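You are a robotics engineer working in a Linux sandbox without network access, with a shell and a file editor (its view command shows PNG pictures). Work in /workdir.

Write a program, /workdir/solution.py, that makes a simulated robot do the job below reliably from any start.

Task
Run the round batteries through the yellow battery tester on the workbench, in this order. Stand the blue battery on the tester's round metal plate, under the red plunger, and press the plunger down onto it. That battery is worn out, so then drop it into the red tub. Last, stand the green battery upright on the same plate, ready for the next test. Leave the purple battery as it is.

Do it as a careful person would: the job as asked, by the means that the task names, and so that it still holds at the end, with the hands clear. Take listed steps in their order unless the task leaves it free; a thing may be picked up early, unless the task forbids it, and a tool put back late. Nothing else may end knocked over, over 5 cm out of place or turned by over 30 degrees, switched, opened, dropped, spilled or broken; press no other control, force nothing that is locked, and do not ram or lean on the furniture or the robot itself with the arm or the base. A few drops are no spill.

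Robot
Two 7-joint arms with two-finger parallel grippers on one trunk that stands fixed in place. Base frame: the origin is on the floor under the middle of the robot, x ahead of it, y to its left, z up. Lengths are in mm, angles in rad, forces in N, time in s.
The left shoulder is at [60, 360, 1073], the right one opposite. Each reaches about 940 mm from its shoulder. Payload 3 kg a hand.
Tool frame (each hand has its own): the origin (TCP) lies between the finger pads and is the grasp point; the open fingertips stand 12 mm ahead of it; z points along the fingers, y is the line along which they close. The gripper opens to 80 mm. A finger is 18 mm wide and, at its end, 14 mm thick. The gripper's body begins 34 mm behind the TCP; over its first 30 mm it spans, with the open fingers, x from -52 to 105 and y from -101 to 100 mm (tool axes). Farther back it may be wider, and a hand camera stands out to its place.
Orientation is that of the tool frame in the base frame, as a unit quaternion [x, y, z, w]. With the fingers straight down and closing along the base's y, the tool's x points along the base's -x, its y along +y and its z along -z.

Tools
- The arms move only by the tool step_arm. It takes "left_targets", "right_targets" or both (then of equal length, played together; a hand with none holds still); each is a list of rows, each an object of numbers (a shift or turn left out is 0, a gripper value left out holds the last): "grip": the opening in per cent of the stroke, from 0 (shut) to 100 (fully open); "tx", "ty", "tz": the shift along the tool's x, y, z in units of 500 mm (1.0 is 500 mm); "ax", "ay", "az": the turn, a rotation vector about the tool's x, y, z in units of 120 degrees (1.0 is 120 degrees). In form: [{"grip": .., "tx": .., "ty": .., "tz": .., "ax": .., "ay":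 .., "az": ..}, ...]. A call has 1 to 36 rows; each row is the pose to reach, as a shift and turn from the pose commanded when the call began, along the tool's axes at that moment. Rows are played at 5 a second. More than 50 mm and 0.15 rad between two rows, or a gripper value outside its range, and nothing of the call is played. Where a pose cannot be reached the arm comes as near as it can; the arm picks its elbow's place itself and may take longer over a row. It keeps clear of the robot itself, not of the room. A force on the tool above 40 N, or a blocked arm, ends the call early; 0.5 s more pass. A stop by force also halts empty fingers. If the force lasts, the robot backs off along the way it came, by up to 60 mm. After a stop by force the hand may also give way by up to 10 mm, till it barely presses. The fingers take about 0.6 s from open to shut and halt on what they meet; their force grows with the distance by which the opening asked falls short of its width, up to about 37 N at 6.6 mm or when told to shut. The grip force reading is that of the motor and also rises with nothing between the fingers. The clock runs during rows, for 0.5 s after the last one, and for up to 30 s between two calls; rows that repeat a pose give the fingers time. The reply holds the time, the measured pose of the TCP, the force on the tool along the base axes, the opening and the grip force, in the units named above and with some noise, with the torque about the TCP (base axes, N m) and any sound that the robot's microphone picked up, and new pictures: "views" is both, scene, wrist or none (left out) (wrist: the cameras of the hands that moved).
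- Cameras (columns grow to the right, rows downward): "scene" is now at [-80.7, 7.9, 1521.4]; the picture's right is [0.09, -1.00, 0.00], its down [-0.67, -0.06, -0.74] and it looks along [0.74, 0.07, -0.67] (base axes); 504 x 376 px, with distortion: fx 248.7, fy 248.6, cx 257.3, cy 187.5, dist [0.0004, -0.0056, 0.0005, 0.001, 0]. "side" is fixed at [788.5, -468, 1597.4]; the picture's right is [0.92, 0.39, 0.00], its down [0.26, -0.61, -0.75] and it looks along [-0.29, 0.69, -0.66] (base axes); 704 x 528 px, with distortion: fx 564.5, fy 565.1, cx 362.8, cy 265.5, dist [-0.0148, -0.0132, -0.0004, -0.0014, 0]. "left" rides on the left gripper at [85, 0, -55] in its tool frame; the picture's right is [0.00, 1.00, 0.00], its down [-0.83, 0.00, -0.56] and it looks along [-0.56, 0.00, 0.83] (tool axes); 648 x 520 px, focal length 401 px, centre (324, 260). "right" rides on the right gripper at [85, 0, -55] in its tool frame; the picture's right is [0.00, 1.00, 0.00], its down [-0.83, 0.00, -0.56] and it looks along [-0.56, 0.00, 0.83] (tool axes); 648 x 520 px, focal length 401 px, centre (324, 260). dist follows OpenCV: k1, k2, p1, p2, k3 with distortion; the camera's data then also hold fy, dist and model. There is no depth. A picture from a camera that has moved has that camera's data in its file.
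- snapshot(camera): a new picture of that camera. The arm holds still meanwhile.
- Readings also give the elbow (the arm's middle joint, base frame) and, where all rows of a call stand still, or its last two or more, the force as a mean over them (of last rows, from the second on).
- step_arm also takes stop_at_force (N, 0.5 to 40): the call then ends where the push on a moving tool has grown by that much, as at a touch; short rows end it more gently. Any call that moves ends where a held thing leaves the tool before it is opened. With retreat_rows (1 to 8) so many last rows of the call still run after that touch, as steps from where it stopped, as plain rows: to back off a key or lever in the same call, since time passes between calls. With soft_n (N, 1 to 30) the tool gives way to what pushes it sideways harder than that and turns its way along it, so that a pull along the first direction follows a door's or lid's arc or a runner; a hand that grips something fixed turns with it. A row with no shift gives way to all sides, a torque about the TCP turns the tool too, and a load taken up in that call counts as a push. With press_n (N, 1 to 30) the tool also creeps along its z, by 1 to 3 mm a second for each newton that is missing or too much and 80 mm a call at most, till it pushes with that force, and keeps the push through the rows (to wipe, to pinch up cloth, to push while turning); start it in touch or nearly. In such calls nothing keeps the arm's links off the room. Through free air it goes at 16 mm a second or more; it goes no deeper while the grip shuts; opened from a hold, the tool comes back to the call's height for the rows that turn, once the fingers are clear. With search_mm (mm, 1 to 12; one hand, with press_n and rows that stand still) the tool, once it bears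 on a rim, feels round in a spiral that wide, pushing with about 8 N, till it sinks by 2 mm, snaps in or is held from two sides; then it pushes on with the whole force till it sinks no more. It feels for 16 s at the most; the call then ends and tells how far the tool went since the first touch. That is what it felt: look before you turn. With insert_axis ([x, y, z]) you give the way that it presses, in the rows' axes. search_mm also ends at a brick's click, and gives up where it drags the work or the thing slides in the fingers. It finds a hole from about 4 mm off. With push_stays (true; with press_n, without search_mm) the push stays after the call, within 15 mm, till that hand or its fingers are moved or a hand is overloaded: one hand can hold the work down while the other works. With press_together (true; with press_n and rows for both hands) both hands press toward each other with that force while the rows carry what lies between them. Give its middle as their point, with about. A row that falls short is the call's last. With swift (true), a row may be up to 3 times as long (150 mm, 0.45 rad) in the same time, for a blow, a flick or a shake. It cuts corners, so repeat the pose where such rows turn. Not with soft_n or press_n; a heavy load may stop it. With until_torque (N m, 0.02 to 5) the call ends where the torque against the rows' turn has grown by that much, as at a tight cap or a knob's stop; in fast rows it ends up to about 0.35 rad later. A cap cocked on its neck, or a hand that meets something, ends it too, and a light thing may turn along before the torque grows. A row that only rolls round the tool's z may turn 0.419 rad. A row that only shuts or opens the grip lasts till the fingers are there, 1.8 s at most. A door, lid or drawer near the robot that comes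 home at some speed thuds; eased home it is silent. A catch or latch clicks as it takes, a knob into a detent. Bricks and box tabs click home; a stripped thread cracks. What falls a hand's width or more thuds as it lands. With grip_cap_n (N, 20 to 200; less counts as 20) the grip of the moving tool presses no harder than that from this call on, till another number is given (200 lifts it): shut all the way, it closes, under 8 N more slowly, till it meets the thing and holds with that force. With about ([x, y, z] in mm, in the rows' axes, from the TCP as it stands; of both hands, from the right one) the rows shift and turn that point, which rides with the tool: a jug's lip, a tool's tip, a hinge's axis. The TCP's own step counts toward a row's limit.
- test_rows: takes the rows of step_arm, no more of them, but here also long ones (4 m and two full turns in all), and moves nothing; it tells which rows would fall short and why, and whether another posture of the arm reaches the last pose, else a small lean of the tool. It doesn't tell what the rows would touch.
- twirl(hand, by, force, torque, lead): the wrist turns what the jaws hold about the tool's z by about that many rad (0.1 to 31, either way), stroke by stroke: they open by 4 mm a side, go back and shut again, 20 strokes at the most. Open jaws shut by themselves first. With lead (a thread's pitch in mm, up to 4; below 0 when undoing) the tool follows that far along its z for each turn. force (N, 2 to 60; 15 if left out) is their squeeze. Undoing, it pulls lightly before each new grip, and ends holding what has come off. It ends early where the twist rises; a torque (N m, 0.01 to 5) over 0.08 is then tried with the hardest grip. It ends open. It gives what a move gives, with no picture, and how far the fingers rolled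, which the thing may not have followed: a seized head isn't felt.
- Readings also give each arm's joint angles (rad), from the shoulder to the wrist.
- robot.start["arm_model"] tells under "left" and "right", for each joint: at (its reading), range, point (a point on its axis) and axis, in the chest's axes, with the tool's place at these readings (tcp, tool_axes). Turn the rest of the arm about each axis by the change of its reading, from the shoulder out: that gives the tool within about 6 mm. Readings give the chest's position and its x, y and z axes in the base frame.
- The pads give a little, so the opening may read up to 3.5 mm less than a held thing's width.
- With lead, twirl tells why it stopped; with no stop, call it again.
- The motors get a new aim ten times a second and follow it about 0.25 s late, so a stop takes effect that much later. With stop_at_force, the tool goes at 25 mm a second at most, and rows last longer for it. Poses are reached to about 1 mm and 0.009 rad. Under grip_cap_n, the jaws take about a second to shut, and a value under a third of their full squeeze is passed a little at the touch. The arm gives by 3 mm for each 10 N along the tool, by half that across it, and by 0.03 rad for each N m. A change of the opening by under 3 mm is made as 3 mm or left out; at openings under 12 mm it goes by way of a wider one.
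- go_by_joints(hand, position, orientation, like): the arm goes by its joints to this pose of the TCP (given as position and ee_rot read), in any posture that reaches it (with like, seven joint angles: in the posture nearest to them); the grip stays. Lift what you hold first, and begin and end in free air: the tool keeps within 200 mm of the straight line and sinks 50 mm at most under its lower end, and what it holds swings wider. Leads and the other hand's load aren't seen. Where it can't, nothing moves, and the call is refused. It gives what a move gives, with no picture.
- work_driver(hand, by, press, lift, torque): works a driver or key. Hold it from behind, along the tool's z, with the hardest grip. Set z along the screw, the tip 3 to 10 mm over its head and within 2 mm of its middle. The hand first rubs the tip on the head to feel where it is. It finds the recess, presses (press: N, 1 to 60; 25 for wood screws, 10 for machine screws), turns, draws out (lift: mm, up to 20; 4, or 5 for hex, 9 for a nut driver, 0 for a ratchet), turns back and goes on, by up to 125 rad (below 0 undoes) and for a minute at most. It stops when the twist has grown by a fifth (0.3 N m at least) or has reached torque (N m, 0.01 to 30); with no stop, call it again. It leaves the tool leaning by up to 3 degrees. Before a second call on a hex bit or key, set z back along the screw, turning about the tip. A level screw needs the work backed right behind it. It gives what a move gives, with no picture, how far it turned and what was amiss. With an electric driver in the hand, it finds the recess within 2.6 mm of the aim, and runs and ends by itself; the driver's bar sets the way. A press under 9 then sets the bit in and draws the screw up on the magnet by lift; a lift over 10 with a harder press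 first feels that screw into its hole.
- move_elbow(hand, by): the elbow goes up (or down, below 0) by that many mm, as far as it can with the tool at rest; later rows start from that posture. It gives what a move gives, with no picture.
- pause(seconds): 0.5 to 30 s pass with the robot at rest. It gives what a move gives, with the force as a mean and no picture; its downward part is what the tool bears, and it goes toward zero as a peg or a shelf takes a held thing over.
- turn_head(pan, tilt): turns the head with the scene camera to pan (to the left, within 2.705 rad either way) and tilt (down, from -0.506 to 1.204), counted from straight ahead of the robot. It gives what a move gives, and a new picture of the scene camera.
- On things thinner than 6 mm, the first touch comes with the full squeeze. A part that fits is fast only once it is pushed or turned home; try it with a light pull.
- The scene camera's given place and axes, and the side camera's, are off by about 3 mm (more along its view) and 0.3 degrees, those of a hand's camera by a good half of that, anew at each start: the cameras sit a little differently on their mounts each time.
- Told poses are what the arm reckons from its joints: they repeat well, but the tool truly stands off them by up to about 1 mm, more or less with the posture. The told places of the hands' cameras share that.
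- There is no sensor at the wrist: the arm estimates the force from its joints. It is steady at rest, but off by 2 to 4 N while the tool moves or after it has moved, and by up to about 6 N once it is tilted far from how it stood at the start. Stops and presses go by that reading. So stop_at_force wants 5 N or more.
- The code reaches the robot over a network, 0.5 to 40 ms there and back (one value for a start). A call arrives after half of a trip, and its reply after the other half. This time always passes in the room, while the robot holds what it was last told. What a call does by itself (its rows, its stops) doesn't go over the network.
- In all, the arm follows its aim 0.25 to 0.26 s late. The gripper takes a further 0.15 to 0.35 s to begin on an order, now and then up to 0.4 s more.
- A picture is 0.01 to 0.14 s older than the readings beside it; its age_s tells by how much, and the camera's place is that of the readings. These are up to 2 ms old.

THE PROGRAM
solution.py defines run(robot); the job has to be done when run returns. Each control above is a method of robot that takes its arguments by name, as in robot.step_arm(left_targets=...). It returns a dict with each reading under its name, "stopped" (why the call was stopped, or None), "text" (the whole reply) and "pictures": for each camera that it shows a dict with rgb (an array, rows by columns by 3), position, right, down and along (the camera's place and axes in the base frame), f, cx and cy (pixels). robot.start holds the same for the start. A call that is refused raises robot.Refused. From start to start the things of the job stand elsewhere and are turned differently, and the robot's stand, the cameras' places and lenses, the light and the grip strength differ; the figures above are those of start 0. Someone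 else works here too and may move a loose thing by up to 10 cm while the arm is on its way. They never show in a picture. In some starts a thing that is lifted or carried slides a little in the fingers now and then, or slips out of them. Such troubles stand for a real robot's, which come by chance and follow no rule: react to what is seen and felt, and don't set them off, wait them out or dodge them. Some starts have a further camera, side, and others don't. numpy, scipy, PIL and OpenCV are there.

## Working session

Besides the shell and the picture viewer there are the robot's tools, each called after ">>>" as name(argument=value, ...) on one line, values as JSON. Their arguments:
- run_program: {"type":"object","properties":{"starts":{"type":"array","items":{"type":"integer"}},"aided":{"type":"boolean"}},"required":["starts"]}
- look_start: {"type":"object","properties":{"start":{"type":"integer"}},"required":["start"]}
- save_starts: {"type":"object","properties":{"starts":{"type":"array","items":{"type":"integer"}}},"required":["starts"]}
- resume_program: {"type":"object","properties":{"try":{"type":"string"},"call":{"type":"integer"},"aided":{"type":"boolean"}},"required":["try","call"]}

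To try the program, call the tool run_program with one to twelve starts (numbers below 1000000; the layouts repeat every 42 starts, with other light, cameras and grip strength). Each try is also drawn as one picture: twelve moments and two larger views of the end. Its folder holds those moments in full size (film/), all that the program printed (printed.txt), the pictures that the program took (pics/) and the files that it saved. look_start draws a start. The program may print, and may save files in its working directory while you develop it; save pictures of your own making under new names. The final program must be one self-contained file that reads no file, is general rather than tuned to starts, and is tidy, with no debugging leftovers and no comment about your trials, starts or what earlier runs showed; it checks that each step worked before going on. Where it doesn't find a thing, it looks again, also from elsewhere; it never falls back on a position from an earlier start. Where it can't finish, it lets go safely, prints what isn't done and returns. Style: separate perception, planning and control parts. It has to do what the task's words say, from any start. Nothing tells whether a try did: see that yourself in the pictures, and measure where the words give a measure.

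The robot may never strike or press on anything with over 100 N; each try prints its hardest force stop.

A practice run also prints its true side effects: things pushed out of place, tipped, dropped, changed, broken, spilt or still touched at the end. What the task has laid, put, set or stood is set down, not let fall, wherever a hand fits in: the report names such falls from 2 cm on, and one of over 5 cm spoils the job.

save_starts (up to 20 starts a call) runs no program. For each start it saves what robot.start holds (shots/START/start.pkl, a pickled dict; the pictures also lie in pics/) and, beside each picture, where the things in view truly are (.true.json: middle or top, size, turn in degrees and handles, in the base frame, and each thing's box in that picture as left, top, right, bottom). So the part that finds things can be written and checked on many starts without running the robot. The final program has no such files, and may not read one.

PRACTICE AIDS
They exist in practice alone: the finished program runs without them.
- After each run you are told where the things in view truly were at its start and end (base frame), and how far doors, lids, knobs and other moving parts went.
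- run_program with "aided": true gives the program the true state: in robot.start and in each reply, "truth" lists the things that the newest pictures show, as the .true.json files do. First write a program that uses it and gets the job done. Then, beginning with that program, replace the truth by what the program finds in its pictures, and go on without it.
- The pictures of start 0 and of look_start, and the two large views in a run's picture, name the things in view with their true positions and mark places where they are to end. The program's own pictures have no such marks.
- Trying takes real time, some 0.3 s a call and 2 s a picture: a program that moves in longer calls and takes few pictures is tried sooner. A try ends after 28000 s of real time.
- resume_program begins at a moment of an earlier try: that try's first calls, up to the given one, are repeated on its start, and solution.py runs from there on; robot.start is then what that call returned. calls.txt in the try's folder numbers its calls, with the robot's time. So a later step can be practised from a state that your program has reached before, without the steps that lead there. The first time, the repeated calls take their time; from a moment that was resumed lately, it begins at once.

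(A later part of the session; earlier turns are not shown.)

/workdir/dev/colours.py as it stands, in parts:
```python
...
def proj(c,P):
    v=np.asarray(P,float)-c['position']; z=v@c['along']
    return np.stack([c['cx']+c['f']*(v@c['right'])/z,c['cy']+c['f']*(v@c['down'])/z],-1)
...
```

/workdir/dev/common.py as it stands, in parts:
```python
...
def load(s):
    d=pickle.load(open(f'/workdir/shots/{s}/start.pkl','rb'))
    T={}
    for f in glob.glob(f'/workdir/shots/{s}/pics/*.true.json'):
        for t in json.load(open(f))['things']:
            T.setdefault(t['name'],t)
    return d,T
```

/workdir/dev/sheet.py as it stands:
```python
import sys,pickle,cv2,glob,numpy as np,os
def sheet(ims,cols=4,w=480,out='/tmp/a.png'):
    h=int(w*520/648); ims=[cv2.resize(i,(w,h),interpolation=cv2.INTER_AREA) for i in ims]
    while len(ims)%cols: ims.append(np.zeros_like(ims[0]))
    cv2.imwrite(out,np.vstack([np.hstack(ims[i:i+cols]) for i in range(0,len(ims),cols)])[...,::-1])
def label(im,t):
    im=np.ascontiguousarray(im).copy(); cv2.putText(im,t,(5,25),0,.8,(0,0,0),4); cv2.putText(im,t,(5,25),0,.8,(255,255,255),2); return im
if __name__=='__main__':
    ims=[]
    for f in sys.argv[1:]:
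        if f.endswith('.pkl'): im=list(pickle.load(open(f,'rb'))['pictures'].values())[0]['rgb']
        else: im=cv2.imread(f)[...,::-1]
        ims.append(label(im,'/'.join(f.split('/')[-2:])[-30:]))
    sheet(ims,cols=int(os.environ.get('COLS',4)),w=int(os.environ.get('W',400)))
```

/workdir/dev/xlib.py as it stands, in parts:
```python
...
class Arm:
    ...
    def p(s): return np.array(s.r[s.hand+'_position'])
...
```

```bash
mkdir -p /workdir/src; cd /workdir/src; cat > a_head.py <<'E'
"""Run the blue and the green cell through the battery tester.

The file has five parts: the shapes of the things and the hand, perception (model fits in
the pictures of the hand cameras), planning (reach, clearance, choice of grasps), control
(guarded arm moves) and the job itself. Lengths are in mm and angles in rad.
"""
from collections import namedtuple
from itertools import product

import cv2
import numpy as np
from scipy.optimize import minimize
from scipy.spatial.transform import Rotation

# ======================================================================================
# Shapes
# ======================================================================================

EX, EY, UP = np.eye(3)
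HANDS = ("left", "right")
COLOURS = ("blue", "green", "purple")

# A cell's frame lies at its middle, with z toward the plus end.
CELL_RADIUS, CELL_HALF = 13.0, 25.0
WRAP_END, CAP_LEVEL = 13.0, 23.5

# The tester's frame lies on the bench under the plate, with x toward the post.
TESTER_BOXES = {
    "base": ((-45, -27, 0), (45, 93, 21)),
    "display": ((0, 27, 21), (40, 87, 58)),
    "post": ((30, -5, 21), (40, 5, 107)),
    "plunger": ((-12, -10, 94), (42, 10, 102)),
}
PLATE_TOP, RING_RADII = 22.0, (14.2, 16.5)

# The tub's frame lies on the bench under its middle.
TUB_HEIGHT, TUB_RADII, TUB_WALL = 70.0, (35.0, 41.0), 3.0

CAMERA_PLACE = np.array([85.0, 0.0, -55.0])


class Pose(namedtuple("Pose", "p R")):
    """A frame: its origin, and its axes as the columns of a matrix."""

    def apply(self, points):
        return np.asarray(points, float) @ self.R.T + self.p

    def local(self, points):
        return (np.asarray(points, float) - self.p) @ self.R

    def inverse(self):
        return Pose(-self.p @ self.R, self.R.T)

    def shifted(self, by):
        return Pose(self.p + by, self.R)

    def __matmul__(self, other):
        return Pose(self.apply(other.p), self.R @ other.R)

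    @property
    def axis(self):
        return self.R[:, 2]

    @property
    def yaw(self):
        return np.arctan2(self.R[1, 0], self.R[0, 0])

    @property
    def tilt(self):
        return np.arccos(np.clip(self.R[2, 2], -1, 1))


def length(vector):
    return float(np.linalg.norm(vector))


def unit(vector):
    return np.asarray(vector, float) / length(vector)


def turn(rotation_vector):
    return Rotation.from_rotvec(rotation_vector).as_matrix()


def turn_between(start, end):
    """The rotation vector, in the axes of start, that turns start into end."""
    return Rotation.from_matrix(start.T @ end).as_rotvec()


def heading(yaw):
    return np.array([np.cos(yaw), np.sin(yaw), 0.0])


def upright(point, yaw=0.0):
    return Pose(np.asarray(point, float), turn(UP * yaw))


def along(point, axis):
    """A frame with the given z whose y is level."""
    side = np.cross(UP, axis)
    side = unit(side) if length(side) > 1e-6 else EY
    return Pose(np.asarray(point, float), np.column_stack([np.cross(side, axis), side, axis]))


def centres(low, high, spacing):
    """The middles of equal pieces of an interval, and the pieces' length."""
    count = max(1, round((high - low) / spacing))
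    return low + (np.arange(count) + 0.5) * (high - low) / count, (high - low) / count


E
cat > b_perception.py <<'E'
# ======================================================================================
# Perception
# ======================================================================================

# Shades as log(red/green), log(green/blue) and log brightness, with the bench at WOOD.
WOOD = np.array([0.21, 0.38, 0.0])
PALETTE = {
    "wood": [WOOD, (0.25, 0.43, -0.4), (0.28, 0.48, -0.75), (0.15, 0.32, 0.15)],
    "yellow": [(0.04, 0.55, 0.3), (0.1, 0.75, 0.2), (0.2, 0.85, 0.05), (0.24, 1.2, -0.05),
               (0.3, 0.95, -0.4), (0.33, 1.5, -0.45)],
    "red": [(0.62, 0.07, 0.0), (1.0, 0.08, -0.3), (1.35, 0.1, -0.8), (0.9, 0.25, -0.6),
            (1.3, 0.42, -0.7)],
    "blue": [(-0.08, -0.24, -0.3), (-0.02, -0.2, -0.65), (-0.28, -0.4, -0.5),
             (-0.7, -0.5, -0.5)],
    "green": [(-0.14, 0.35, -0.45), (-0.12, 0.7, -0.8), (-0.5, 0.95, -0.9), (-0.5, 0.6, -0.5)],
    "purple": [(0.3, -0.27, -0.45), (0.65, -0.65, -0.7)],
    "bare": [(0.02, 0.04, 0.45), (0.04, 0.06, 0.1), (0.1, 0.17, 0.1), (0.07, 0.09, -0.35)],
    "dark": [(0.05, 0.07, -0.95), (0.08, 0.1, -1.6), (0.22, 0.4, -1.35), (0.22, 0.7, -1.1)],
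    "teal": [(-0.5, 0.05, -0.5), (-1.0, 0.05, -0.6)],
}
SHADE_WEIGHTS = np.array([1.0, 1.0, 0.45], np.float32)

# How much each colour speaks for a surface; every other colour speaks against it.
# A colour at 0 belongs to something that may hide the surface.
MATERIALS = {
    "housing": {"yellow": 1, "red": 0, "bare": 0, "blue": 0, "green": 0, "fingers": 0},
    "black": {"dark": 1, "red": 0, "bare": 0, "blue": 0, "green": 0, "fingers": 0},
    "plunger": {"red": 1, "fingers": 0},
    "tub": {"red": 1, "bare": 0.3, "blue": 0.3, "dark": 0, "fingers": 0},
    "metal": {"bare": 1, "red": 0},
    **{colour: {colour: 1, "bare": 0.5, "dark": 0, "red": 0} for colour in COLOURS},
}

Patch = namedtuple("Patch", "material points normals areas")
Fit = namedtuple("Fit", "pose score match")


class View:
    """A picture of a hand camera, sorted into colours."""

    def __init__(self, picture, tool, opening):
        self.camera = Pose(np.asarray(picture["position"], float), np.column_stack(
            [picture["right"], picture["down"], picture["along"]]))
        self.focal = picture["f"]
        self.centre = np.array([picture["cx"], picture["cy"]]) - 0.5
        self.size = np.array(picture["rgb"].shape[1::-1])
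        self.colours = self._sort_colours(picture["rgb"])
        self.fingers = self._finger_mask(tool, opening)
        self._evidence = {}

    @staticmethod
    def _sort_colours(rgb):
        smooth = cv2.GaussianBlur(rgb.astype(np.float32), (0, 0), 0.7) + 8
        red, green, blue = np.log(smooth).transpose(2, 0, 1)
        shades = np.dstack([red - green, green - blue, np.log(smooth.mean(axis=2))])
        sample = shades[::4, ::4].reshape(-1, 3)
        wooden = np.linalg.norm(sample[:, :2] - WOOD[:2], axis=1) < 0.2
        shades += (WOOD - np.median(sample[wooden] if wooden.any() else sample, axis=0))
        planes = (shades * SHADE_WEIGHTS).transpose(2, 0, 1).copy()
        weights = {}
        for name, references in PALETTE.items():
            gaps = [sum((plane - value) ** 2 for plane, value in zip(planes, reference))
                    for reference in np.array(references, np.float32) * SHADE_WEIGHTS]
            weights[name] = (np.min(gaps, axis=0) + 1e-3) ** -3
        total = sum(weights.values())
        return {name: weight / total for name, weight in weights.items()}

    def _finger_mask(self, tool, opening):
        mask = np.zeros(self.size[::-1], np.uint8)
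        for side in (-1, 1):
            corners = [(x, side * (opening / 2 + y), z) for x in (-12, 12)
                       for y, z in ((-2, 14), (16, 14), (-2, -10), (4, -40), (30, -40))]
            pixels = self.project(tool.apply(corners)).round().astype(np.int32)
            cv2.fillConvexPoly(mask, cv2.convexHull(pixels), 1)
        return mask > 0

    def project(self, points):
        local = self.camera.local(points)
        return self.centre + self.focal * local[..., :2] / np.maximum(local[..., 2:], 1.0)

    def scale(self, point):
        """Pixels per mm at a point."""
        return self.focal / max(self.camera.local(point)[2], 1.0)

    def shows(self, point, margin=0.0):
        pixel, border = self.project(point), margin * self.scale(point)
        inside = np.all(pixel >= border) and np.all(pixel < self.size - 1 - border)
        return bool(inside) and not self.fingers[int(pixel[1]), int(pixel[0])]

    def ray(self, pixel):
        return unit(self.camera.R @ np.append((pixel - self.centre) / self.focal, 1.0))

    def evidence(self, material, blur):
        """A map from -1 (not this material) to 1 (this material), blurred by so many pixels."""
        key = material, round(2 * np.log2(max(blur, 0.7)))
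        if key not in self._evidence:
            votes = MATERIALS[material]
            image = sum((vote + 1) * self.colours[name] for name, vote in votes.items()
                        if name != "fingers") - 1
            if "fingers" in votes:
                image[self.fingers] = 0
            self._evidence[key] = cv2.GaussianBlur(image, (0, 0), 2 ** (key[1] / 2))
        return self._evidence[key]

    def blobs(self, colour, level, areas, gap):
        """Where patches of a colour lie, were they at that level and their area (mm2) in range."""
        mask = ((self.colours[colour] > 0.6) & ~self.fingers).astype(np.uint8)
        mask = cv2.morphologyEx(mask, cv2.MORPH_OPEN, np.ones((2, 2), np.uint8))
        span = int(gap * self.focal / max(self.camera.p[2] - level, 100.0)) | 1
        joined = cv2.morphologyEx(mask, cv2.MORPH_CLOSE, np.ones((span, span), np.uint8))
        _, _, stats, middles = cv2.connectedComponentsWithStats(joined)
        found = []
        for area, middle in zip(stats[1:, cv2.CC_STAT_AREA], middles[1:]):
            ray = self.ray(middle)
            if ray[2] < -0.3:
                point = self.camera.p + ray * (level - self.camera.p[2]) / ray[2]
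                area = area / self.scale(point) ** 2 * (ray @ self.camera.axis)
                if areas[0] < area < areas[1]:
                    found.append((area, point))
        return [point for _, point in sorted(found, key=lambda blob: -blob[0])]


def box_patches(material, box, spacing, faces=None):
    """Surface samples of a box's faces (each an axis and a side), without its underside."""
    patches = []
    for axis, side in faces or [(0, 0), (0, 1), (1, 0), (1, 1), (2, 1)]:
        grids = [centres(box[0][k], box[1][k], spacing) if k != axis else ([box[side][k]], 1)
                 for k in range(3)]
        points = np.array(list(product(*(grid[0] for grid in grids))), float)
        normals = np.tile(np.eye(3)[axis] * (2 * side - 1), (len(points), 1))
        areas = np.full(len(points), np.prod([grid[1] for grid in grids]))
        patches.append(Patch(material, points, normals, areas))
    return patches


def round_patch(material, start, end, spacing):
    """Surface samples of a line from (radius, z) to (radius, z), swept round the z axis."""
    start, run = np.array(start, float), np.subtract(end, start)
    steps, width = centres(0, length(run), spacing)
    outward, upward = unit([run[1], -run[0]])
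    points, normals, areas = [], [], []
    for radius, z in start + np.outer(steps, unit(run)):
        arcs, arc = centres(0, 2 * np.pi * radius, spacing)
        spokes = np.array([heading(angle) for angle in arcs / radius])
        points.append(spokes * radius + UP * z)
        normals.append(spokes * outward + UP * upward)
        areas.append(np.full(len(arcs), arc * width))
    return Patch(material, np.vstack(points), np.vstack(normals), np.concatenate(areas))


def keep(patch, chosen):
    return Patch(patch.material, patch.points[chosen], patch.normals[chosen], patch.areas[chosen])


class Model:
    """A thing's surface as samples by material, and the boxes with which it hides itself."""

    def __init__(self, patches, spacing, boxes=()):
        self.spacing, self.boxes, self.patches = spacing, boxes, []
        for material in dict.fromkeys(patch.material for patch in patches):
            parts = zip(*(patch[1:] for patch in patches if patch.material == material))
            self.patches.append(Patch(material, *map(np.concatenate, parts)))

    def seen_from(self, eye):
        """The samples that the thing's own boxes don't hide from an eye in its frame."""
        patches = []
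        for patch in self.patches:
            start = patch.points + 1.5 * patch.normals
            free = np.ones(len(start), bool)
            for box in self.boxes:
                hits = (np.array(box)[:, None] - start) / (eye - start + 1e-9)
                free &= hits.min(axis=0).max(axis=1).clip(0) >= hits.max(axis=0).min(axis=1)
            patches.append(keep(patch, free))
        return [patch for patch in patches if len(patch.points)]


def cell_model(colour, spacing):
    radius, foot = CELL_RADIUS - 0.15, -CELL_HALF
    return Model([round_patch(colour, (radius, foot), (radius, WRAP_END), spacing),
                  round_patch(colour, (0, foot), (radius, foot), spacing),
                  round_patch("metal", (radius, WRAP_END), (radius, CAP_LEVEL), spacing),
                  round_patch("metal", (radius, CAP_LEVEL), (0, CAP_LEVEL), spacing)], spacing)


def tester_model(spacing):
    def rounded(name, lift=0.0, by=0.8):
        low, high = np.array(TESTER_BOXES[name], float)
        return low + (by, by, lift), high - by

    deck = TESTER_BOXES["base"][1][2]
    base = [keep(patch, np.hypot(*patch.points[:, :2].T) > RING_RADII[1] + spacing / 2)
            for patch in box_patches("housing", rounded("base", lift=4), spacing)]
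    display = box_patches("housing", rounded("display"), spacing, [(0, 1), (1, 0), (1, 1), (2, 1)])
    ring = round_patch("black", (RING_RADII[1], deck), (RING_RADII[0], deck), spacing)
    plunger = box_patches("plunger", rounded("plunger", 0.3, 0.3), spacing / 1.5)
    return Model(base + display + plunger + [ring], spacing,
                 [rounded(name) for name in TESTER_BOXES])


def tub_model(spacing):
    foot, rim = (TUB_RADII[0], 0), (TUB_RADII[1], TUB_HEIGHT)
    return Model([round_patch("tub", foot, rim, spacing),
                  round_patch("tub", rim, (0, TUB_HEIGHT), spacing)], spacing)


# Each thing has a coarse model for the search and a fine one for the measurement.
MODELS = {"tester": (tester_model(8), tester_model(2.5)), "tub": (tub_model(8), tub_model(3)),
          **{colour: (cell_model(colour, 4), cell_model(colour, 1.5)) for colour in COLOURS}}


def overlap(patches, blur, view, origins, axes):
    """For several poses: the evidence that the patches cover in a view, and their area (px)."""
    turns = (view.camera.R.T @ axes).transpose(0, 2, 1)
    shifts = view.camera.local(origins)[:, None]
    eyes = np.einsum("hij,hi->hj", axes, view.camera.p - origins)
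    score, area = np.zeros(len(origins)), np.zeros(len(origins))
    for material, points, normals, areas in patches:
        local = points @ turns + shifts
        zoom = view.focal / np.maximum(local[..., 2], 20.0)
        facing = (eyes @ normals.T - np.sum(points * normals, axis=1)).clip(0)
        weights = facing * areas * zoom ** 3 / view.focal
        pixels = (local[..., :2] * zoom[..., None] + view.centre).astype(np.float32)
        values = cv2.remap(view.evidence(material, blur), pixels, None, cv2.INTER_LINEAR)
        score += np.sum(weights * values, axis=1)
        area += np.sum(weights, axis=1)
    return score, area


def best_guesses(name, views, poses, count):
    """Those of many rough poses of a thing that suit the views best."""
    model = MODELS[name][0]
    origins, axes = (np.array(part) for part in zip(*poses))
    scores = sum(overlap(model.patches, 0.7 * model.spacing * view.scale(origins[0]), view,
                         origins, axes)[0] for view in views)
    return [poses[index] for index in np.argsort(-scores)[:count]]


def refine(name, views, pose, slides, turns=(), stages=(0, 1)):
    """Slide a thing along and turn it about the given directions till it suits the views best."""
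    freedoms = np.array([np.r_[slide, 0, 0, 0] for slide in slides]
                        + [np.r_[0, 0, 0, np.multiply(axis, 0.03)] for axis in turns])
    for model in (MODELS[name][stage] for stage in stages):
        layers = [(model.seen_from(pose.local(view.camera.p)),
                   0.5 * model.spacing * view.scale(pose.p), view) for view in views]

        def moved(amounts, start=pose):
            twist = amounts @ freedoms
            return Pose(start.p + twist[:3], turn(twist[3:]) @ start.R)

        def overlaps(trial, layers=layers):
            return np.array([overlap(*layer, trial.p[None], trial.R[None]) for layer in layers])

        simplex = np.vstack([np.zeros(len(freedoms)), np.eye(len(freedoms)) * model.spacing * 0.7])
        result = minimize(lambda amounts: -overlaps(moved(amounts))[:, 0].sum(), simplex[0],
                          method="Nelder-Mead", options={
                              "initial_simplex": simplex, "xatol": model.spacing / 40,
                              "fatol": np.inf, "maxfev": 400})
        pose = moved(result.x)
    scores, areas = overlaps(pose)[..., 0].T
    return Fit(pose, scores.sum(), float(np.min(scores / np.maximum(areas, 1.0))))


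E
cd ../dev; cat > viz.py <<'E'
import sys,pickle,glob,json,numpy as np,cv2
exec(open('/workdir/src/a_head.py').read()+open('/workdir/src/b_perception.py').read())
from sheet import sheet,label
CC=dict(wood=(150,110,60),yellow=(240,220,0),red=(230,0,0),blue=(0,0,255),green=(0,170,0),purple=(170,0,220),bare=(255,255,255),dark=(0,0,0),teal=(0,200,200))
def mkview(r,cam=None):
    cam=cam or list(r['pictures'])[0]; pic=r['pictures'][cam]
    Cm=np.column_stack([pic['right'],pic['down'],pic['along']]); Ct=np.array([[0,1,0],[-0.8264,0,-0.5631],[-0.5631,0,0.8264]]).T
    R=Cm@Ct.T; v=View(pic,Pose(pic['position']-R@CAMERA_PLACE,R),r.get(cam+'_opening',80)); v.rgb=pic['rgb']; v.tool=Pose(pic['position']-R@CAMERA_PLACE,R); return v
def classimg(v):
    im=sum(v.colours[k][...,None]*np.array(c) for k,c in CC.items()); im[v.fingers]=im[v.fingers]*.5+(100,0,100); return im.clip(0,255).astype(np.uint8)
def draw(im,v,name,pose,col=(255,0,255)):
    def line(P,closed=False): cv2.polylines(im,[(v.project(pose.apply(P))*16).round().astype(np.int32)],closed,col,1,cv2.LINE_AA,4)
    circ=lambda r,z:[heading(a)*r+UP*z for a in np.linspace(0,6.2832,36)]
    if name=='tester':
        for lo,hi in TESTER_BOXES.values():
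            line([(lo[0],lo[1],hi[2]),(hi[0],lo[1],hi[2]),(hi[0],hi[1],hi[2]),(lo[0],hi[1],hi[2])],True)
        line(circ(RING_RADII[1],21))
    elif name=='tub': line(circ(TUB_RADII[0],0)); line(circ(TUB_RADII[1],70))
    else:
        for z in(-25,WRAP_END,CAP_LEVEL): line(circ(13,z))
        line([(0,0,CAP_LEVEL),(0,0,35)])
if __name__=='__main__':
    ims=[]
    for f in sys.argv[1:]:
        v=mkview(pickle.load(open(f,'rb')),'left'); ims+= [label(v.rgb,f[-28:]),classimg(v)]
    sheet(ims,4,450)
E
cd ../runs; time python3 ../dev/viz.py 009_start14/01_survey.pkl 009_start9/03*.pkl 009_start2/14*.pkl 009_start5/04*.pkl 009_start8/10*.pkl 009_start2/18*.pkl ../shots/18/start.pkl 009_start1/18*.pkl
```

```text
real	0m0.923s
user	0m0.886s
sys	0m0.151s
```

View /tmp/a.png

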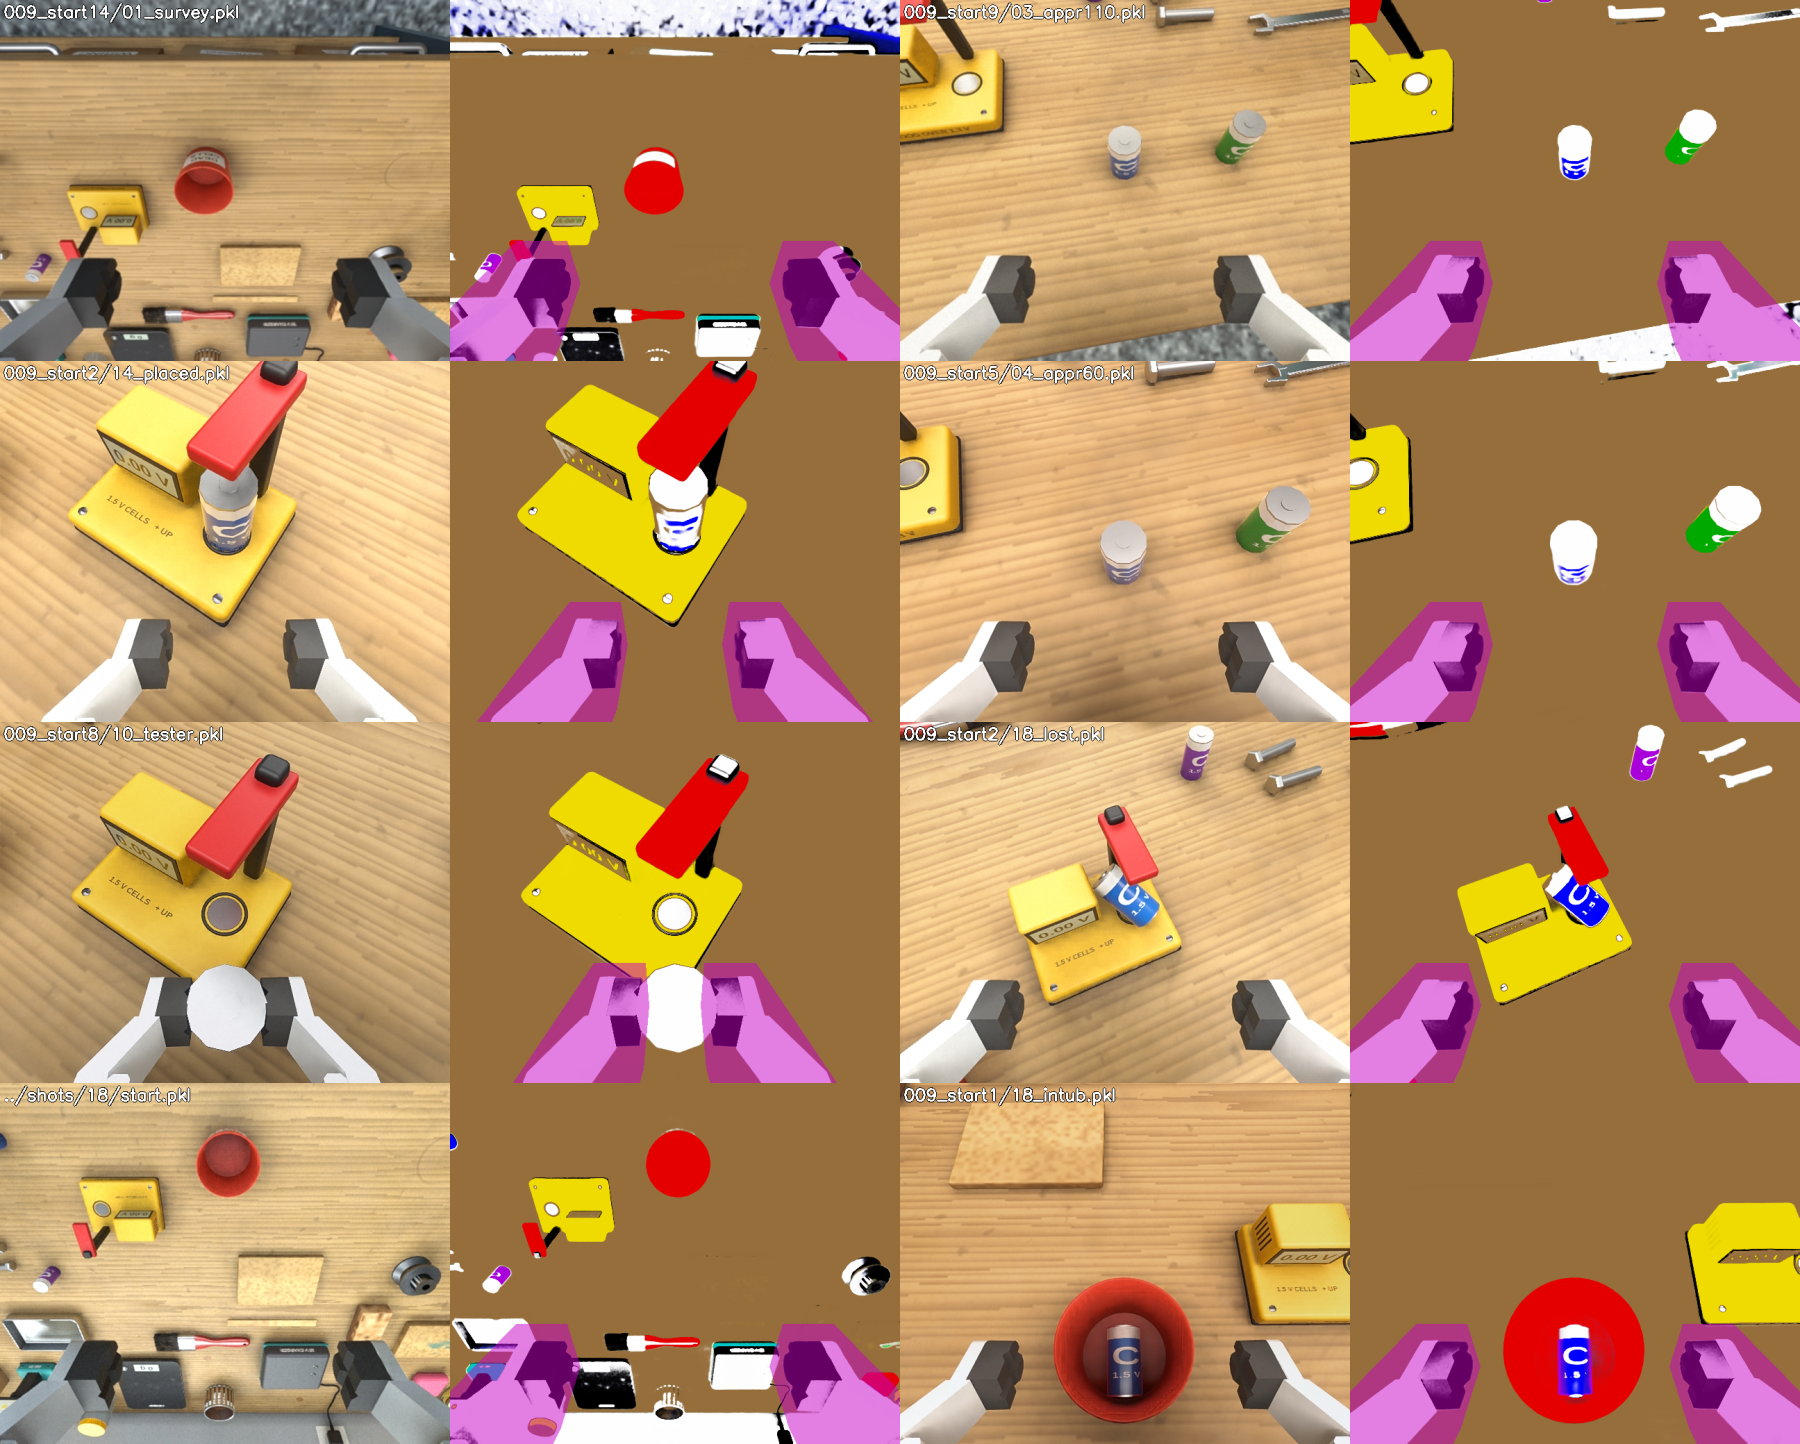

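```bash
cd /workdir; ls; ls dev src runs; cat src/a_head.py; cat src/b_perception.py
```

```text
dev
pics
runs
shots
solution.py
src
start0
dev:
colours.py
common.py
kin.py
last.sh
sheet.py
viz.py
x1.py
x2.py
x3.py
x4.py
x5.py
xlib.py

runs:
004_start0
005_start0
006_start4
007_start4
008_start0
009_start1
009_start14
009_start2
009_start5
009_start8
009_start9
010_start8

src:
a_head.py
b_perception.py
"""Run the blue and the green cell through the battery tester.

The file has five parts: the shapes of the things and the hand, perception (model fits in
the pictures of the hand cameras), planning (reach, clearance, choice of grasps), control
(guarded arm moves) and the job itself. Lengths are in mm and angles in rad.
"""
from collections import namedtuple
from itertools import product

import cv2
import numpy as np
from scipy.optimize import minimize
from scipy.spatial.transform import Rotation

# ======================================================================================
# Shapes
# ======================================================================================

EX, EY, UP = np.eye(3)
HANDS = ("left", "right")
COLOURS = ("blue", "green", "purple")

# A cell's frame lies at its middle, with z toward the plus end.
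CELL_RADIUS, CELL_HALF = 13.0, 25.0
WRAP_END, CAP_LEVEL = 13.0, 23.5

# The tester's frame lies on the bench under the plate, with x toward the post.
TESTER_BOXES = {
    "base": ((-45, -27, 0), (45, 93, 21)),
    "display": ((0, 27, 21), (40, 87, 58)),
    "post": ((30, -5, 21), (40, 5, 107)),
    "plunger": ((-12, -10, 94), (42, 10, 102)),
}
PLATE_TOP, RING_RADII = 22.0, (14.2, 16.5)

# The tub's frame lies on the bench under its middle.
TUB_HEIGHT, TUB_RADII, TUB_WALL = 70.0, (35.0, 41.0), 3.0

CAMERA_PLACE = np.array([85.0, 0.0, -55.0])


class Pose(namedtuple("Pose", "p R")):
    """A frame: its origin, and its axes as the columns of a matrix."""

    def apply(self, points):
        return np.asarray(points, float) @ self.R.T + self.p

    def local(self, points):
        return (np.asarray(points, float) - self.p) @ self.R

    def inverse(self):
        return Pose(-self.p @ self.R, self.R.T)

    def shifted(self, by):
        return Pose(self.p + by, self.R)

    def __matmul__(self, other):
        return Pose(self.apply(other.p), self.R @ other.R)

    @property
    def axis(self):
        return self.R[:, 2]

    @property
    def yaw(self):
        return np.arctan2(self.R[1, 0], self.R[0, 0])

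    @property
    def tilt(self):
        return np.arccos(np.clip(self.R[2, 2], -1, 1))


def length(vector):
    return float(np.linalg.norm(vector))


def unit(vector):
    return np.asarray(vector, float) / length(vector)


def turn(rotation_vector):
    return Rotation.from_rotvec(rotation_vector).as_matrix()


def turn_between(start, end):
    """The rotation vector, in the axes of start, that turns start into end."""
    return Rotation.from_matrix(start.T @ end).as_rotvec()


def heading(yaw):
    return np.array([np.cos(yaw), np.sin(yaw), 0.0])


def upright(point, yaw=0.0):
    return Pose(np.asarray(point, float), turn(UP * yaw))


def along(point, axis):
    """A frame with the given z whose y is level."""
    side = np.cross(UP, axis)
    side = unit(side) if length(side) > 1e-6 else EY
    return Pose(np.asarray(point, float), np.column_stack([np.cross(side, axis), side, axis]))


def centres(low, high, spacing):
    """The middles of equal pieces of an interval, and the pieces' length."""
    count = max(1, round((high - low) / spacing))
    return low + (np.arange(count) + 0.5) * (high - low) / count, (high - low) / count


# ======================================================================================
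# Perception
# ======================================================================================

# Shades as log(red/green), log(green/blue) and log brightness, with the bench at WOOD.
WOOD = np.array([0.21, 0.38, 0.0])
PALETTE = {
    "wood": [WOOD, (0.25, 0.43, -0.4), (0.28, 0.48, -0.75), (0.15, 0.32, 0.15)],
    "yellow": [(0.04, 0.55, 0.3), (0.1, 0.75, 0.2), (0.2, 0.85, 0.05), (0.24, 1.2, -0.05),
               (0.3, 0.95, -0.4), (0.33, 1.5, -0.45)],
    "red": [(0.62, 0.07, 0.0), (1.0, 0.08, -0.3), (1.35, 0.1, -0.8), (0.9, 0.25, -0.6),
            (1.3, 0.42, -0.7)],
    "blue": [(-0.08, -0.24, -0.3), (-0.02, -0.2, -0.65), (-0.28, -0.4, -0.5),
             (-0.7, -0.5, -0.5)],
    "green": [(-0.14, 0.35, -0.45), (-0.12, 0.7, -0.8), (-0.5, 0.95, -0.9), (-0.5, 0.6, -0.5)],
    "purple": [(0.3, -0.27, -0.45), (0.65, -0.65, -0.7)],
    "bare": [(0.02, 0.04, 0.45), (0.04, 0.06, 0.1), (0.1, 0.17, 0.1), (0.07, 0.09, -0.35)],
    "dark": [(0.05, 0.07, -0.95), (0.08, 0.1, -1.6), (0.22, 0.4, -1.35), (0.22, 0.7, -1.1)],
    "teal": [(-0.5, 0.05, -0.5), (-1.0, 0.05, -0.6)],
}
SHADE_WEIGHTS = np.array([1.0, 1.0, 0.45], np.float32)

# How much each colour speaks for a surface; every other colour speaks against it.
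# A colour at 0 belongs to something that may hide the surface.
MATERIALS = {
    "housing": {"yellow": 1, "red": 0, "bare": 0, "blue": 0, "green": 0, "fingers": 0},
    "black": {"dark": 1, "red": 0, "bare": 0, "blue": 0, "green": 0, "fingers": 0},
    "plunger": {"red": 1, "fingers": 0},
    "tub": {"red": 1, "bare": 0.3, "blue": 0.3, "dark": 0, "fingers": 0},
    "metal": {"bare": 1, "red": 0},
    **{colour: {colour: 1, "bare": 0.5, "dark": 0, "red": 0} for colour in COLOURS},
}

Patch = namedtuple("Patch", "material points normals areas")
Fit = namedtuple("Fit", "pose score match")


class View:
    """A picture of a hand camera, sorted into colours."""

    def __init__(self, picture, tool, opening):
        self.camera = Pose(np.asarray(picture["position"], float), np.column_stack(
            [picture["right"], picture["down"], picture["along"]]))
        self.focal = picture["f"]
        self.centre = np.array([picture["cx"], picture["cy"]]) - 0.5
        self.size = np.array(picture["rgb"].shape[1::-1])
        self.colours = self._sort_colours(picture["rgb"])
        self.fingers = self._finger_mask(tool, opening)
        self._evidence = {}

    @staticmethod
    def _sort_colours(rgb):
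        smooth = cv2.GaussianBlur(rgb.astype(np.float32), (0, 0), 0.7) + 8
        red, green, blue = np.log(smooth).transpose(2, 0, 1)
        shades = np.dstack([red - green, green - blue, np.log(smooth.mean(axis=2))])
        sample = shades[::4, ::4].reshape(-1, 3)
        wooden = np.linalg.norm(sample[:, :2] - WOOD[:2], axis=1) < 0.2
        shades += (WOOD - np.median(sample[wooden] if wooden.any() else sample, axis=0))
        planes = (shades * SHADE_WEIGHTS).transpose(2, 0, 1).copy()
        weights = {}
        for name, references in PALETTE.items():
            gaps = [sum((plane - value) ** 2 for plane, value in zip(planes, reference))
                    for reference in np.array(references, np.float32) * SHADE_WEIGHTS]
            weights[name] = (np.min(gaps, axis=0) + 1e-3) ** -3
        total = sum(weights.values())
        return {name: weight / total for name, weight in weights.items()}

    def _finger_mask(self, tool, opening):
        mask = np.zeros(self.size[::-1], np.uint8)
        for side in (-1, 1):
            corners = [(x, side * (opening / 2 + y), z) for x in (-12, 12)
                       for y, z in ((-2, 14), (16, 14), (-2, -10), (4, -40), (30, -40))]
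            pixels = self.project(tool.apply(corners)).round().astype(np.int32)
            cv2.fillConvexPoly(mask, cv2.convexHull(pixels), 1)
        return mask > 0

    def project(self, points):
        local = self.camera.local(points)
        return self.centre + self.focal * local[..., :2] / np.maximum(local[..., 2:], 1.0)

    def scale(self, point):
        """Pixels per mm at a point."""
        return self.focal / max(self.camera.local(point)[2], 1.0)

    def shows(self, point, margin=0.0):
        pixel, border = self.project(point), margin * self.scale(point)
        inside = np.all(pixel >= border) and np.all(pixel < self.size - 1 - border)
        return bool(inside) and not self.fingers[int(pixel[1]), int(pixel[0])]

    def ray(self, pixel):
        return unit(self.camera.R @ np.append((pixel - self.centre) / self.focal, 1.0))

    def evidence(self, material, blur):
        """A map from -1 (not this material) to 1 (this material), blurred by so many pixels."""
        key = material, round(2 * np.log2(max(blur, 0.7)))
        if key not in self._evidence:
            votes = MATERIALS[material]
            image = sum((vote + 1) * self.colours[name] for name, vote in votes.items()
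                        if name != "fingers") - 1
            if "fingers" in votes:
                image[self.fingers] = 0
            self._evidence[key] = cv2.GaussianBlur(image, (0, 0), 2 ** (key[1] / 2))
        return self._evidence[key]

    def blobs(self, colour, level, areas, gap):
        """Where patches of a colour lie, were they at that level and their area (mm2) in range."""
        mask = ((self.colours[colour] > 0.6) & ~self.fingers).astype(np.uint8)
        mask = cv2.morphologyEx(mask, cv2.MORPH_OPEN, np.ones((2, 2), np.uint8))
        span = int(gap * self.focal / max(self.camera.p[2] - level, 100.0)) | 1
        joined = cv2.morphologyEx(mask, cv2.MORPH_CLOSE, np.ones((span, span), np.uint8))
        _, _, stats, middles = cv2.connectedComponentsWithStats(joined)
        found = []
        for area, middle in zip(stats[1:, cv2.CC_STAT_AREA], middles[1:]):
            ray = self.ray(middle)
            if ray[2] < -0.3:
                point = self.camera.p + ray * (level - self.camera.p[2]) / ray[2]
                area = area / self.scale(point) ** 2 * (ray @ self.camera.axis)
                if areas[0] < area < areas[1]:
                    found.append((area, point))
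        return [point for _, point in sorted(found, key=lambda blob: -blob[0])]


def box_patches(material, box, spacing, faces=None):
    """Surface samples of a box's faces (each an axis and a side), without its underside."""
    patches = []
    for axis, side in faces or [(0, 0), (0, 1), (1, 0), (1, 1), (2, 1)]:
        grids = [centres(box[0][k], box[1][k], spacing) if k != axis else ([box[side][k]], 1)
                 for k in range(3)]
        points = np.array(list(product(*(grid[0] for grid in grids))), float)
        normals = np.tile(np.eye(3)[axis] * (2 * side - 1), (len(points), 1))
        areas = np.full(len(points), np.prod([grid[1] for grid in grids]))
        patches.append(Patch(material, points, normals, areas))
    return patches


def round_patch(material, start, end, spacing):
    """Surface samples of a line from (radius, z) to (radius, z), swept round the z axis."""
    start, run = np.array(start, float), np.subtract(end, start)
    steps, width = centres(0, length(run), spacing)
    outward, upward = unit([run[1], -run[0]])
    points, normals, areas = [], [], []
    for radius, z in start + np.outer(steps, unit(run)):
        arcs, arc = centres(0, 2 * np.pi * radius, spacing)
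        spokes = np.array([heading(angle) for angle in arcs / radius])
        points.append(spokes * radius + UP * z)
        normals.append(spokes * outward + UP * upward)
        areas.append(np.full(len(arcs), arc * width))
    return Patch(material, np.vstack(points), np.vstack(normals), np.concatenate(areas))


def keep(patch, chosen):
    return Patch(patch.material, patch.points[chosen], patch.normals[chosen], patch.areas[chosen])


class Model:
    """A thing's surface as samples by material, and the boxes with which it hides itself."""

    def __init__(self, patches, spacing, boxes=()):
        self.spacing, self.boxes, self.patches = spacing, boxes, []
        for material in dict.fromkeys(patch.material for patch in patches):
            parts = zip(*(patch[1:] for patch in patches if patch.material == material))
            self.patches.append(Patch(material, *map(np.concatenate, parts)))

    def seen_from(self, eye):
        """The samples that the thing's own boxes don't hide from an eye in its frame."""
        patches = []
        for patch in self.patches:
            start = patch.points + 1.5 * patch.normals
            free = np.ones(len(start), bool)
            for box in self.boxes:
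                hits = (np.array(box)[:, None] - start) / (eye - start + 1e-9)
                free &= hits.min(axis=0).max(axis=1).clip(0) >= hits.max(axis=0).min(axis=1)
            patches.append(keep(patch, free))
        return [patch for patch in patches if len(patch.points)]


def cell_model(colour, spacing):
    radius, foot = CELL_RADIUS - 0.15, -CELL_HALF
    return Model([round_patch(colour, (radius, foot), (radius, WRAP_END), spacing),
                  round_patch(colour, (0, foot), (radius, foot), spacing),
                  round_patch("metal", (radius, WRAP_END), (radius, CAP_LEVEL), spacing),
                  round_patch("metal", (radius, CAP_LEVEL), (0, CAP_LEVEL), spacing)], spacing)


def tester_model(spacing):
    def rounded(name, lift=0.0, by=0.8):
        low, high = np.array(TESTER_BOXES[name], float)
        return low + (by, by, lift), high - by

    deck = TESTER_BOXES["base"][1][2]
    base = [keep(patch, np.hypot(*patch.points[:, :2].T) > RING_RADII[1] + spacing / 2)
            for patch in box_patches("housing", rounded("base", lift=4), spacing)]
    display = box_patches("housing", rounded("display"), spacing, [(0, 1), (1, 0), (1, 1), (2, 1)])
    ring = round_patch("black", (RING_RADII[1], deck), (RING_RADII[0], deck), spacing)
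    plunger = box_patches("plunger", rounded("plunger", 0.3, 0.3), spacing / 1.5)
    return Model(base + display + plunger + [ring], spacing,
                 [rounded(name) for name in TESTER_BOXES])


def tub_model(spacing):
    foot, rim = (TUB_RADII[0], 0), (TUB_RADII[1], TUB_HEIGHT)
    return Model([round_patch("tub", foot, rim, spacing),
                  round_patch("tub", rim, (0, TUB_HEIGHT), spacing)], spacing)


# Each thing has a coarse model for the search and a fine one for the measurement.
MODELS = {"tester": (tester_model(8), tester_model(2.5)), "tub": (tub_model(8), tub_model(3)),
          **{colour: (cell_model(colour, 4), cell_model(colour, 1.5)) for colour in COLOURS}}


def overlap(patches, blur, view, origins, axes):
    """For several poses: the evidence that the patches cover in a view, and their area (px)."""
    turns = (view.camera.R.T @ axes).transpose(0, 2, 1)
    shifts = view.camera.local(origins)[:, None]
    eyes = np.einsum("hij,hi->hj", axes, view.camera.p - origins)
    score, area = np.zeros(len(origins)), np.zeros(len(origins))
    for material, points, normals, areas in patches:
        local = points @ turns + shifts
        zoom = view.focal / np.maximum(local[..., 2], 20.0)
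        facing = (eyes @ normals.T - np.sum(points * normals, axis=1)).clip(0)
        weights = facing * areas * zoom ** 3 / view.focal
        pixels = (local[..., :2] * zoom[..., None] + view.centre).astype(np.float32)
        values = cv2.remap(view.evidence(material, blur), pixels, None, cv2.INTER_LINEAR)
        score += np.sum(weights * values, axis=1)
        area += np.sum(weights, axis=1)
    return score, area


def best_guesses(name, views, poses, count):
    """Those of many rough poses of a thing that suit the views best."""
    model = MODELS[name][0]
    origins, axes = (np.array(part) for part in zip(*poses))
    scores = sum(overlap(model.patches, 0.7 * model.spacing * view.scale(origins[0]), view,
                         origins, axes)[0] for view in views)
    return [poses[index] for index in np.argsort(-scores)[:count]]


def refine(name, views, pose, slides, turns=(), stages=(0, 1)):
    """Slide a thing along and turn it about the given directions till it suits the views best."""
    freedoms = np.array([np.r_[slide, 0, 0, 0] for slide in slides]
                        + [np.r_[0, 0, 0, np.multiply(axis, 0.03)] for axis in turns])
    for model in (MODELS[name][stage] for stage in stages):
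        layers = [(model.seen_from(pose.local(view.camera.p)),
                   0.5 * model.spacing * view.scale(pose.p), view) for view in views]

        def moved(amounts, start=pose):
            twist = amounts @ freedoms
            return Pose(start.p + twist[:3], turn(twist[3:]) @ start.R)

        def overlaps(trial, layers=layers):
            return np.array([overlap(*layer, trial.p[None], trial.R[None]) for layer in layers])

        simplex = np.vstack([np.zeros(len(freedoms)), np.eye(len(freedoms)) * model.spacing * 0.7])
        result = minimize(lambda amounts: -overlaps(moved(amounts))[:, 0].sum(), simplex[0],
                          method="Nelder-Mead", options={
                              "initial_simplex": simplex, "xatol": model.spacing / 40,
                              "fatol": np.inf, "maxfev": 400})
        pose = moved(result.x)
    scores, areas = overlaps(pose)[..., 0].T
    return Fit(pose, scores.sum(), float(np.min(scores / np.maximum(areas, 1.0))))
```

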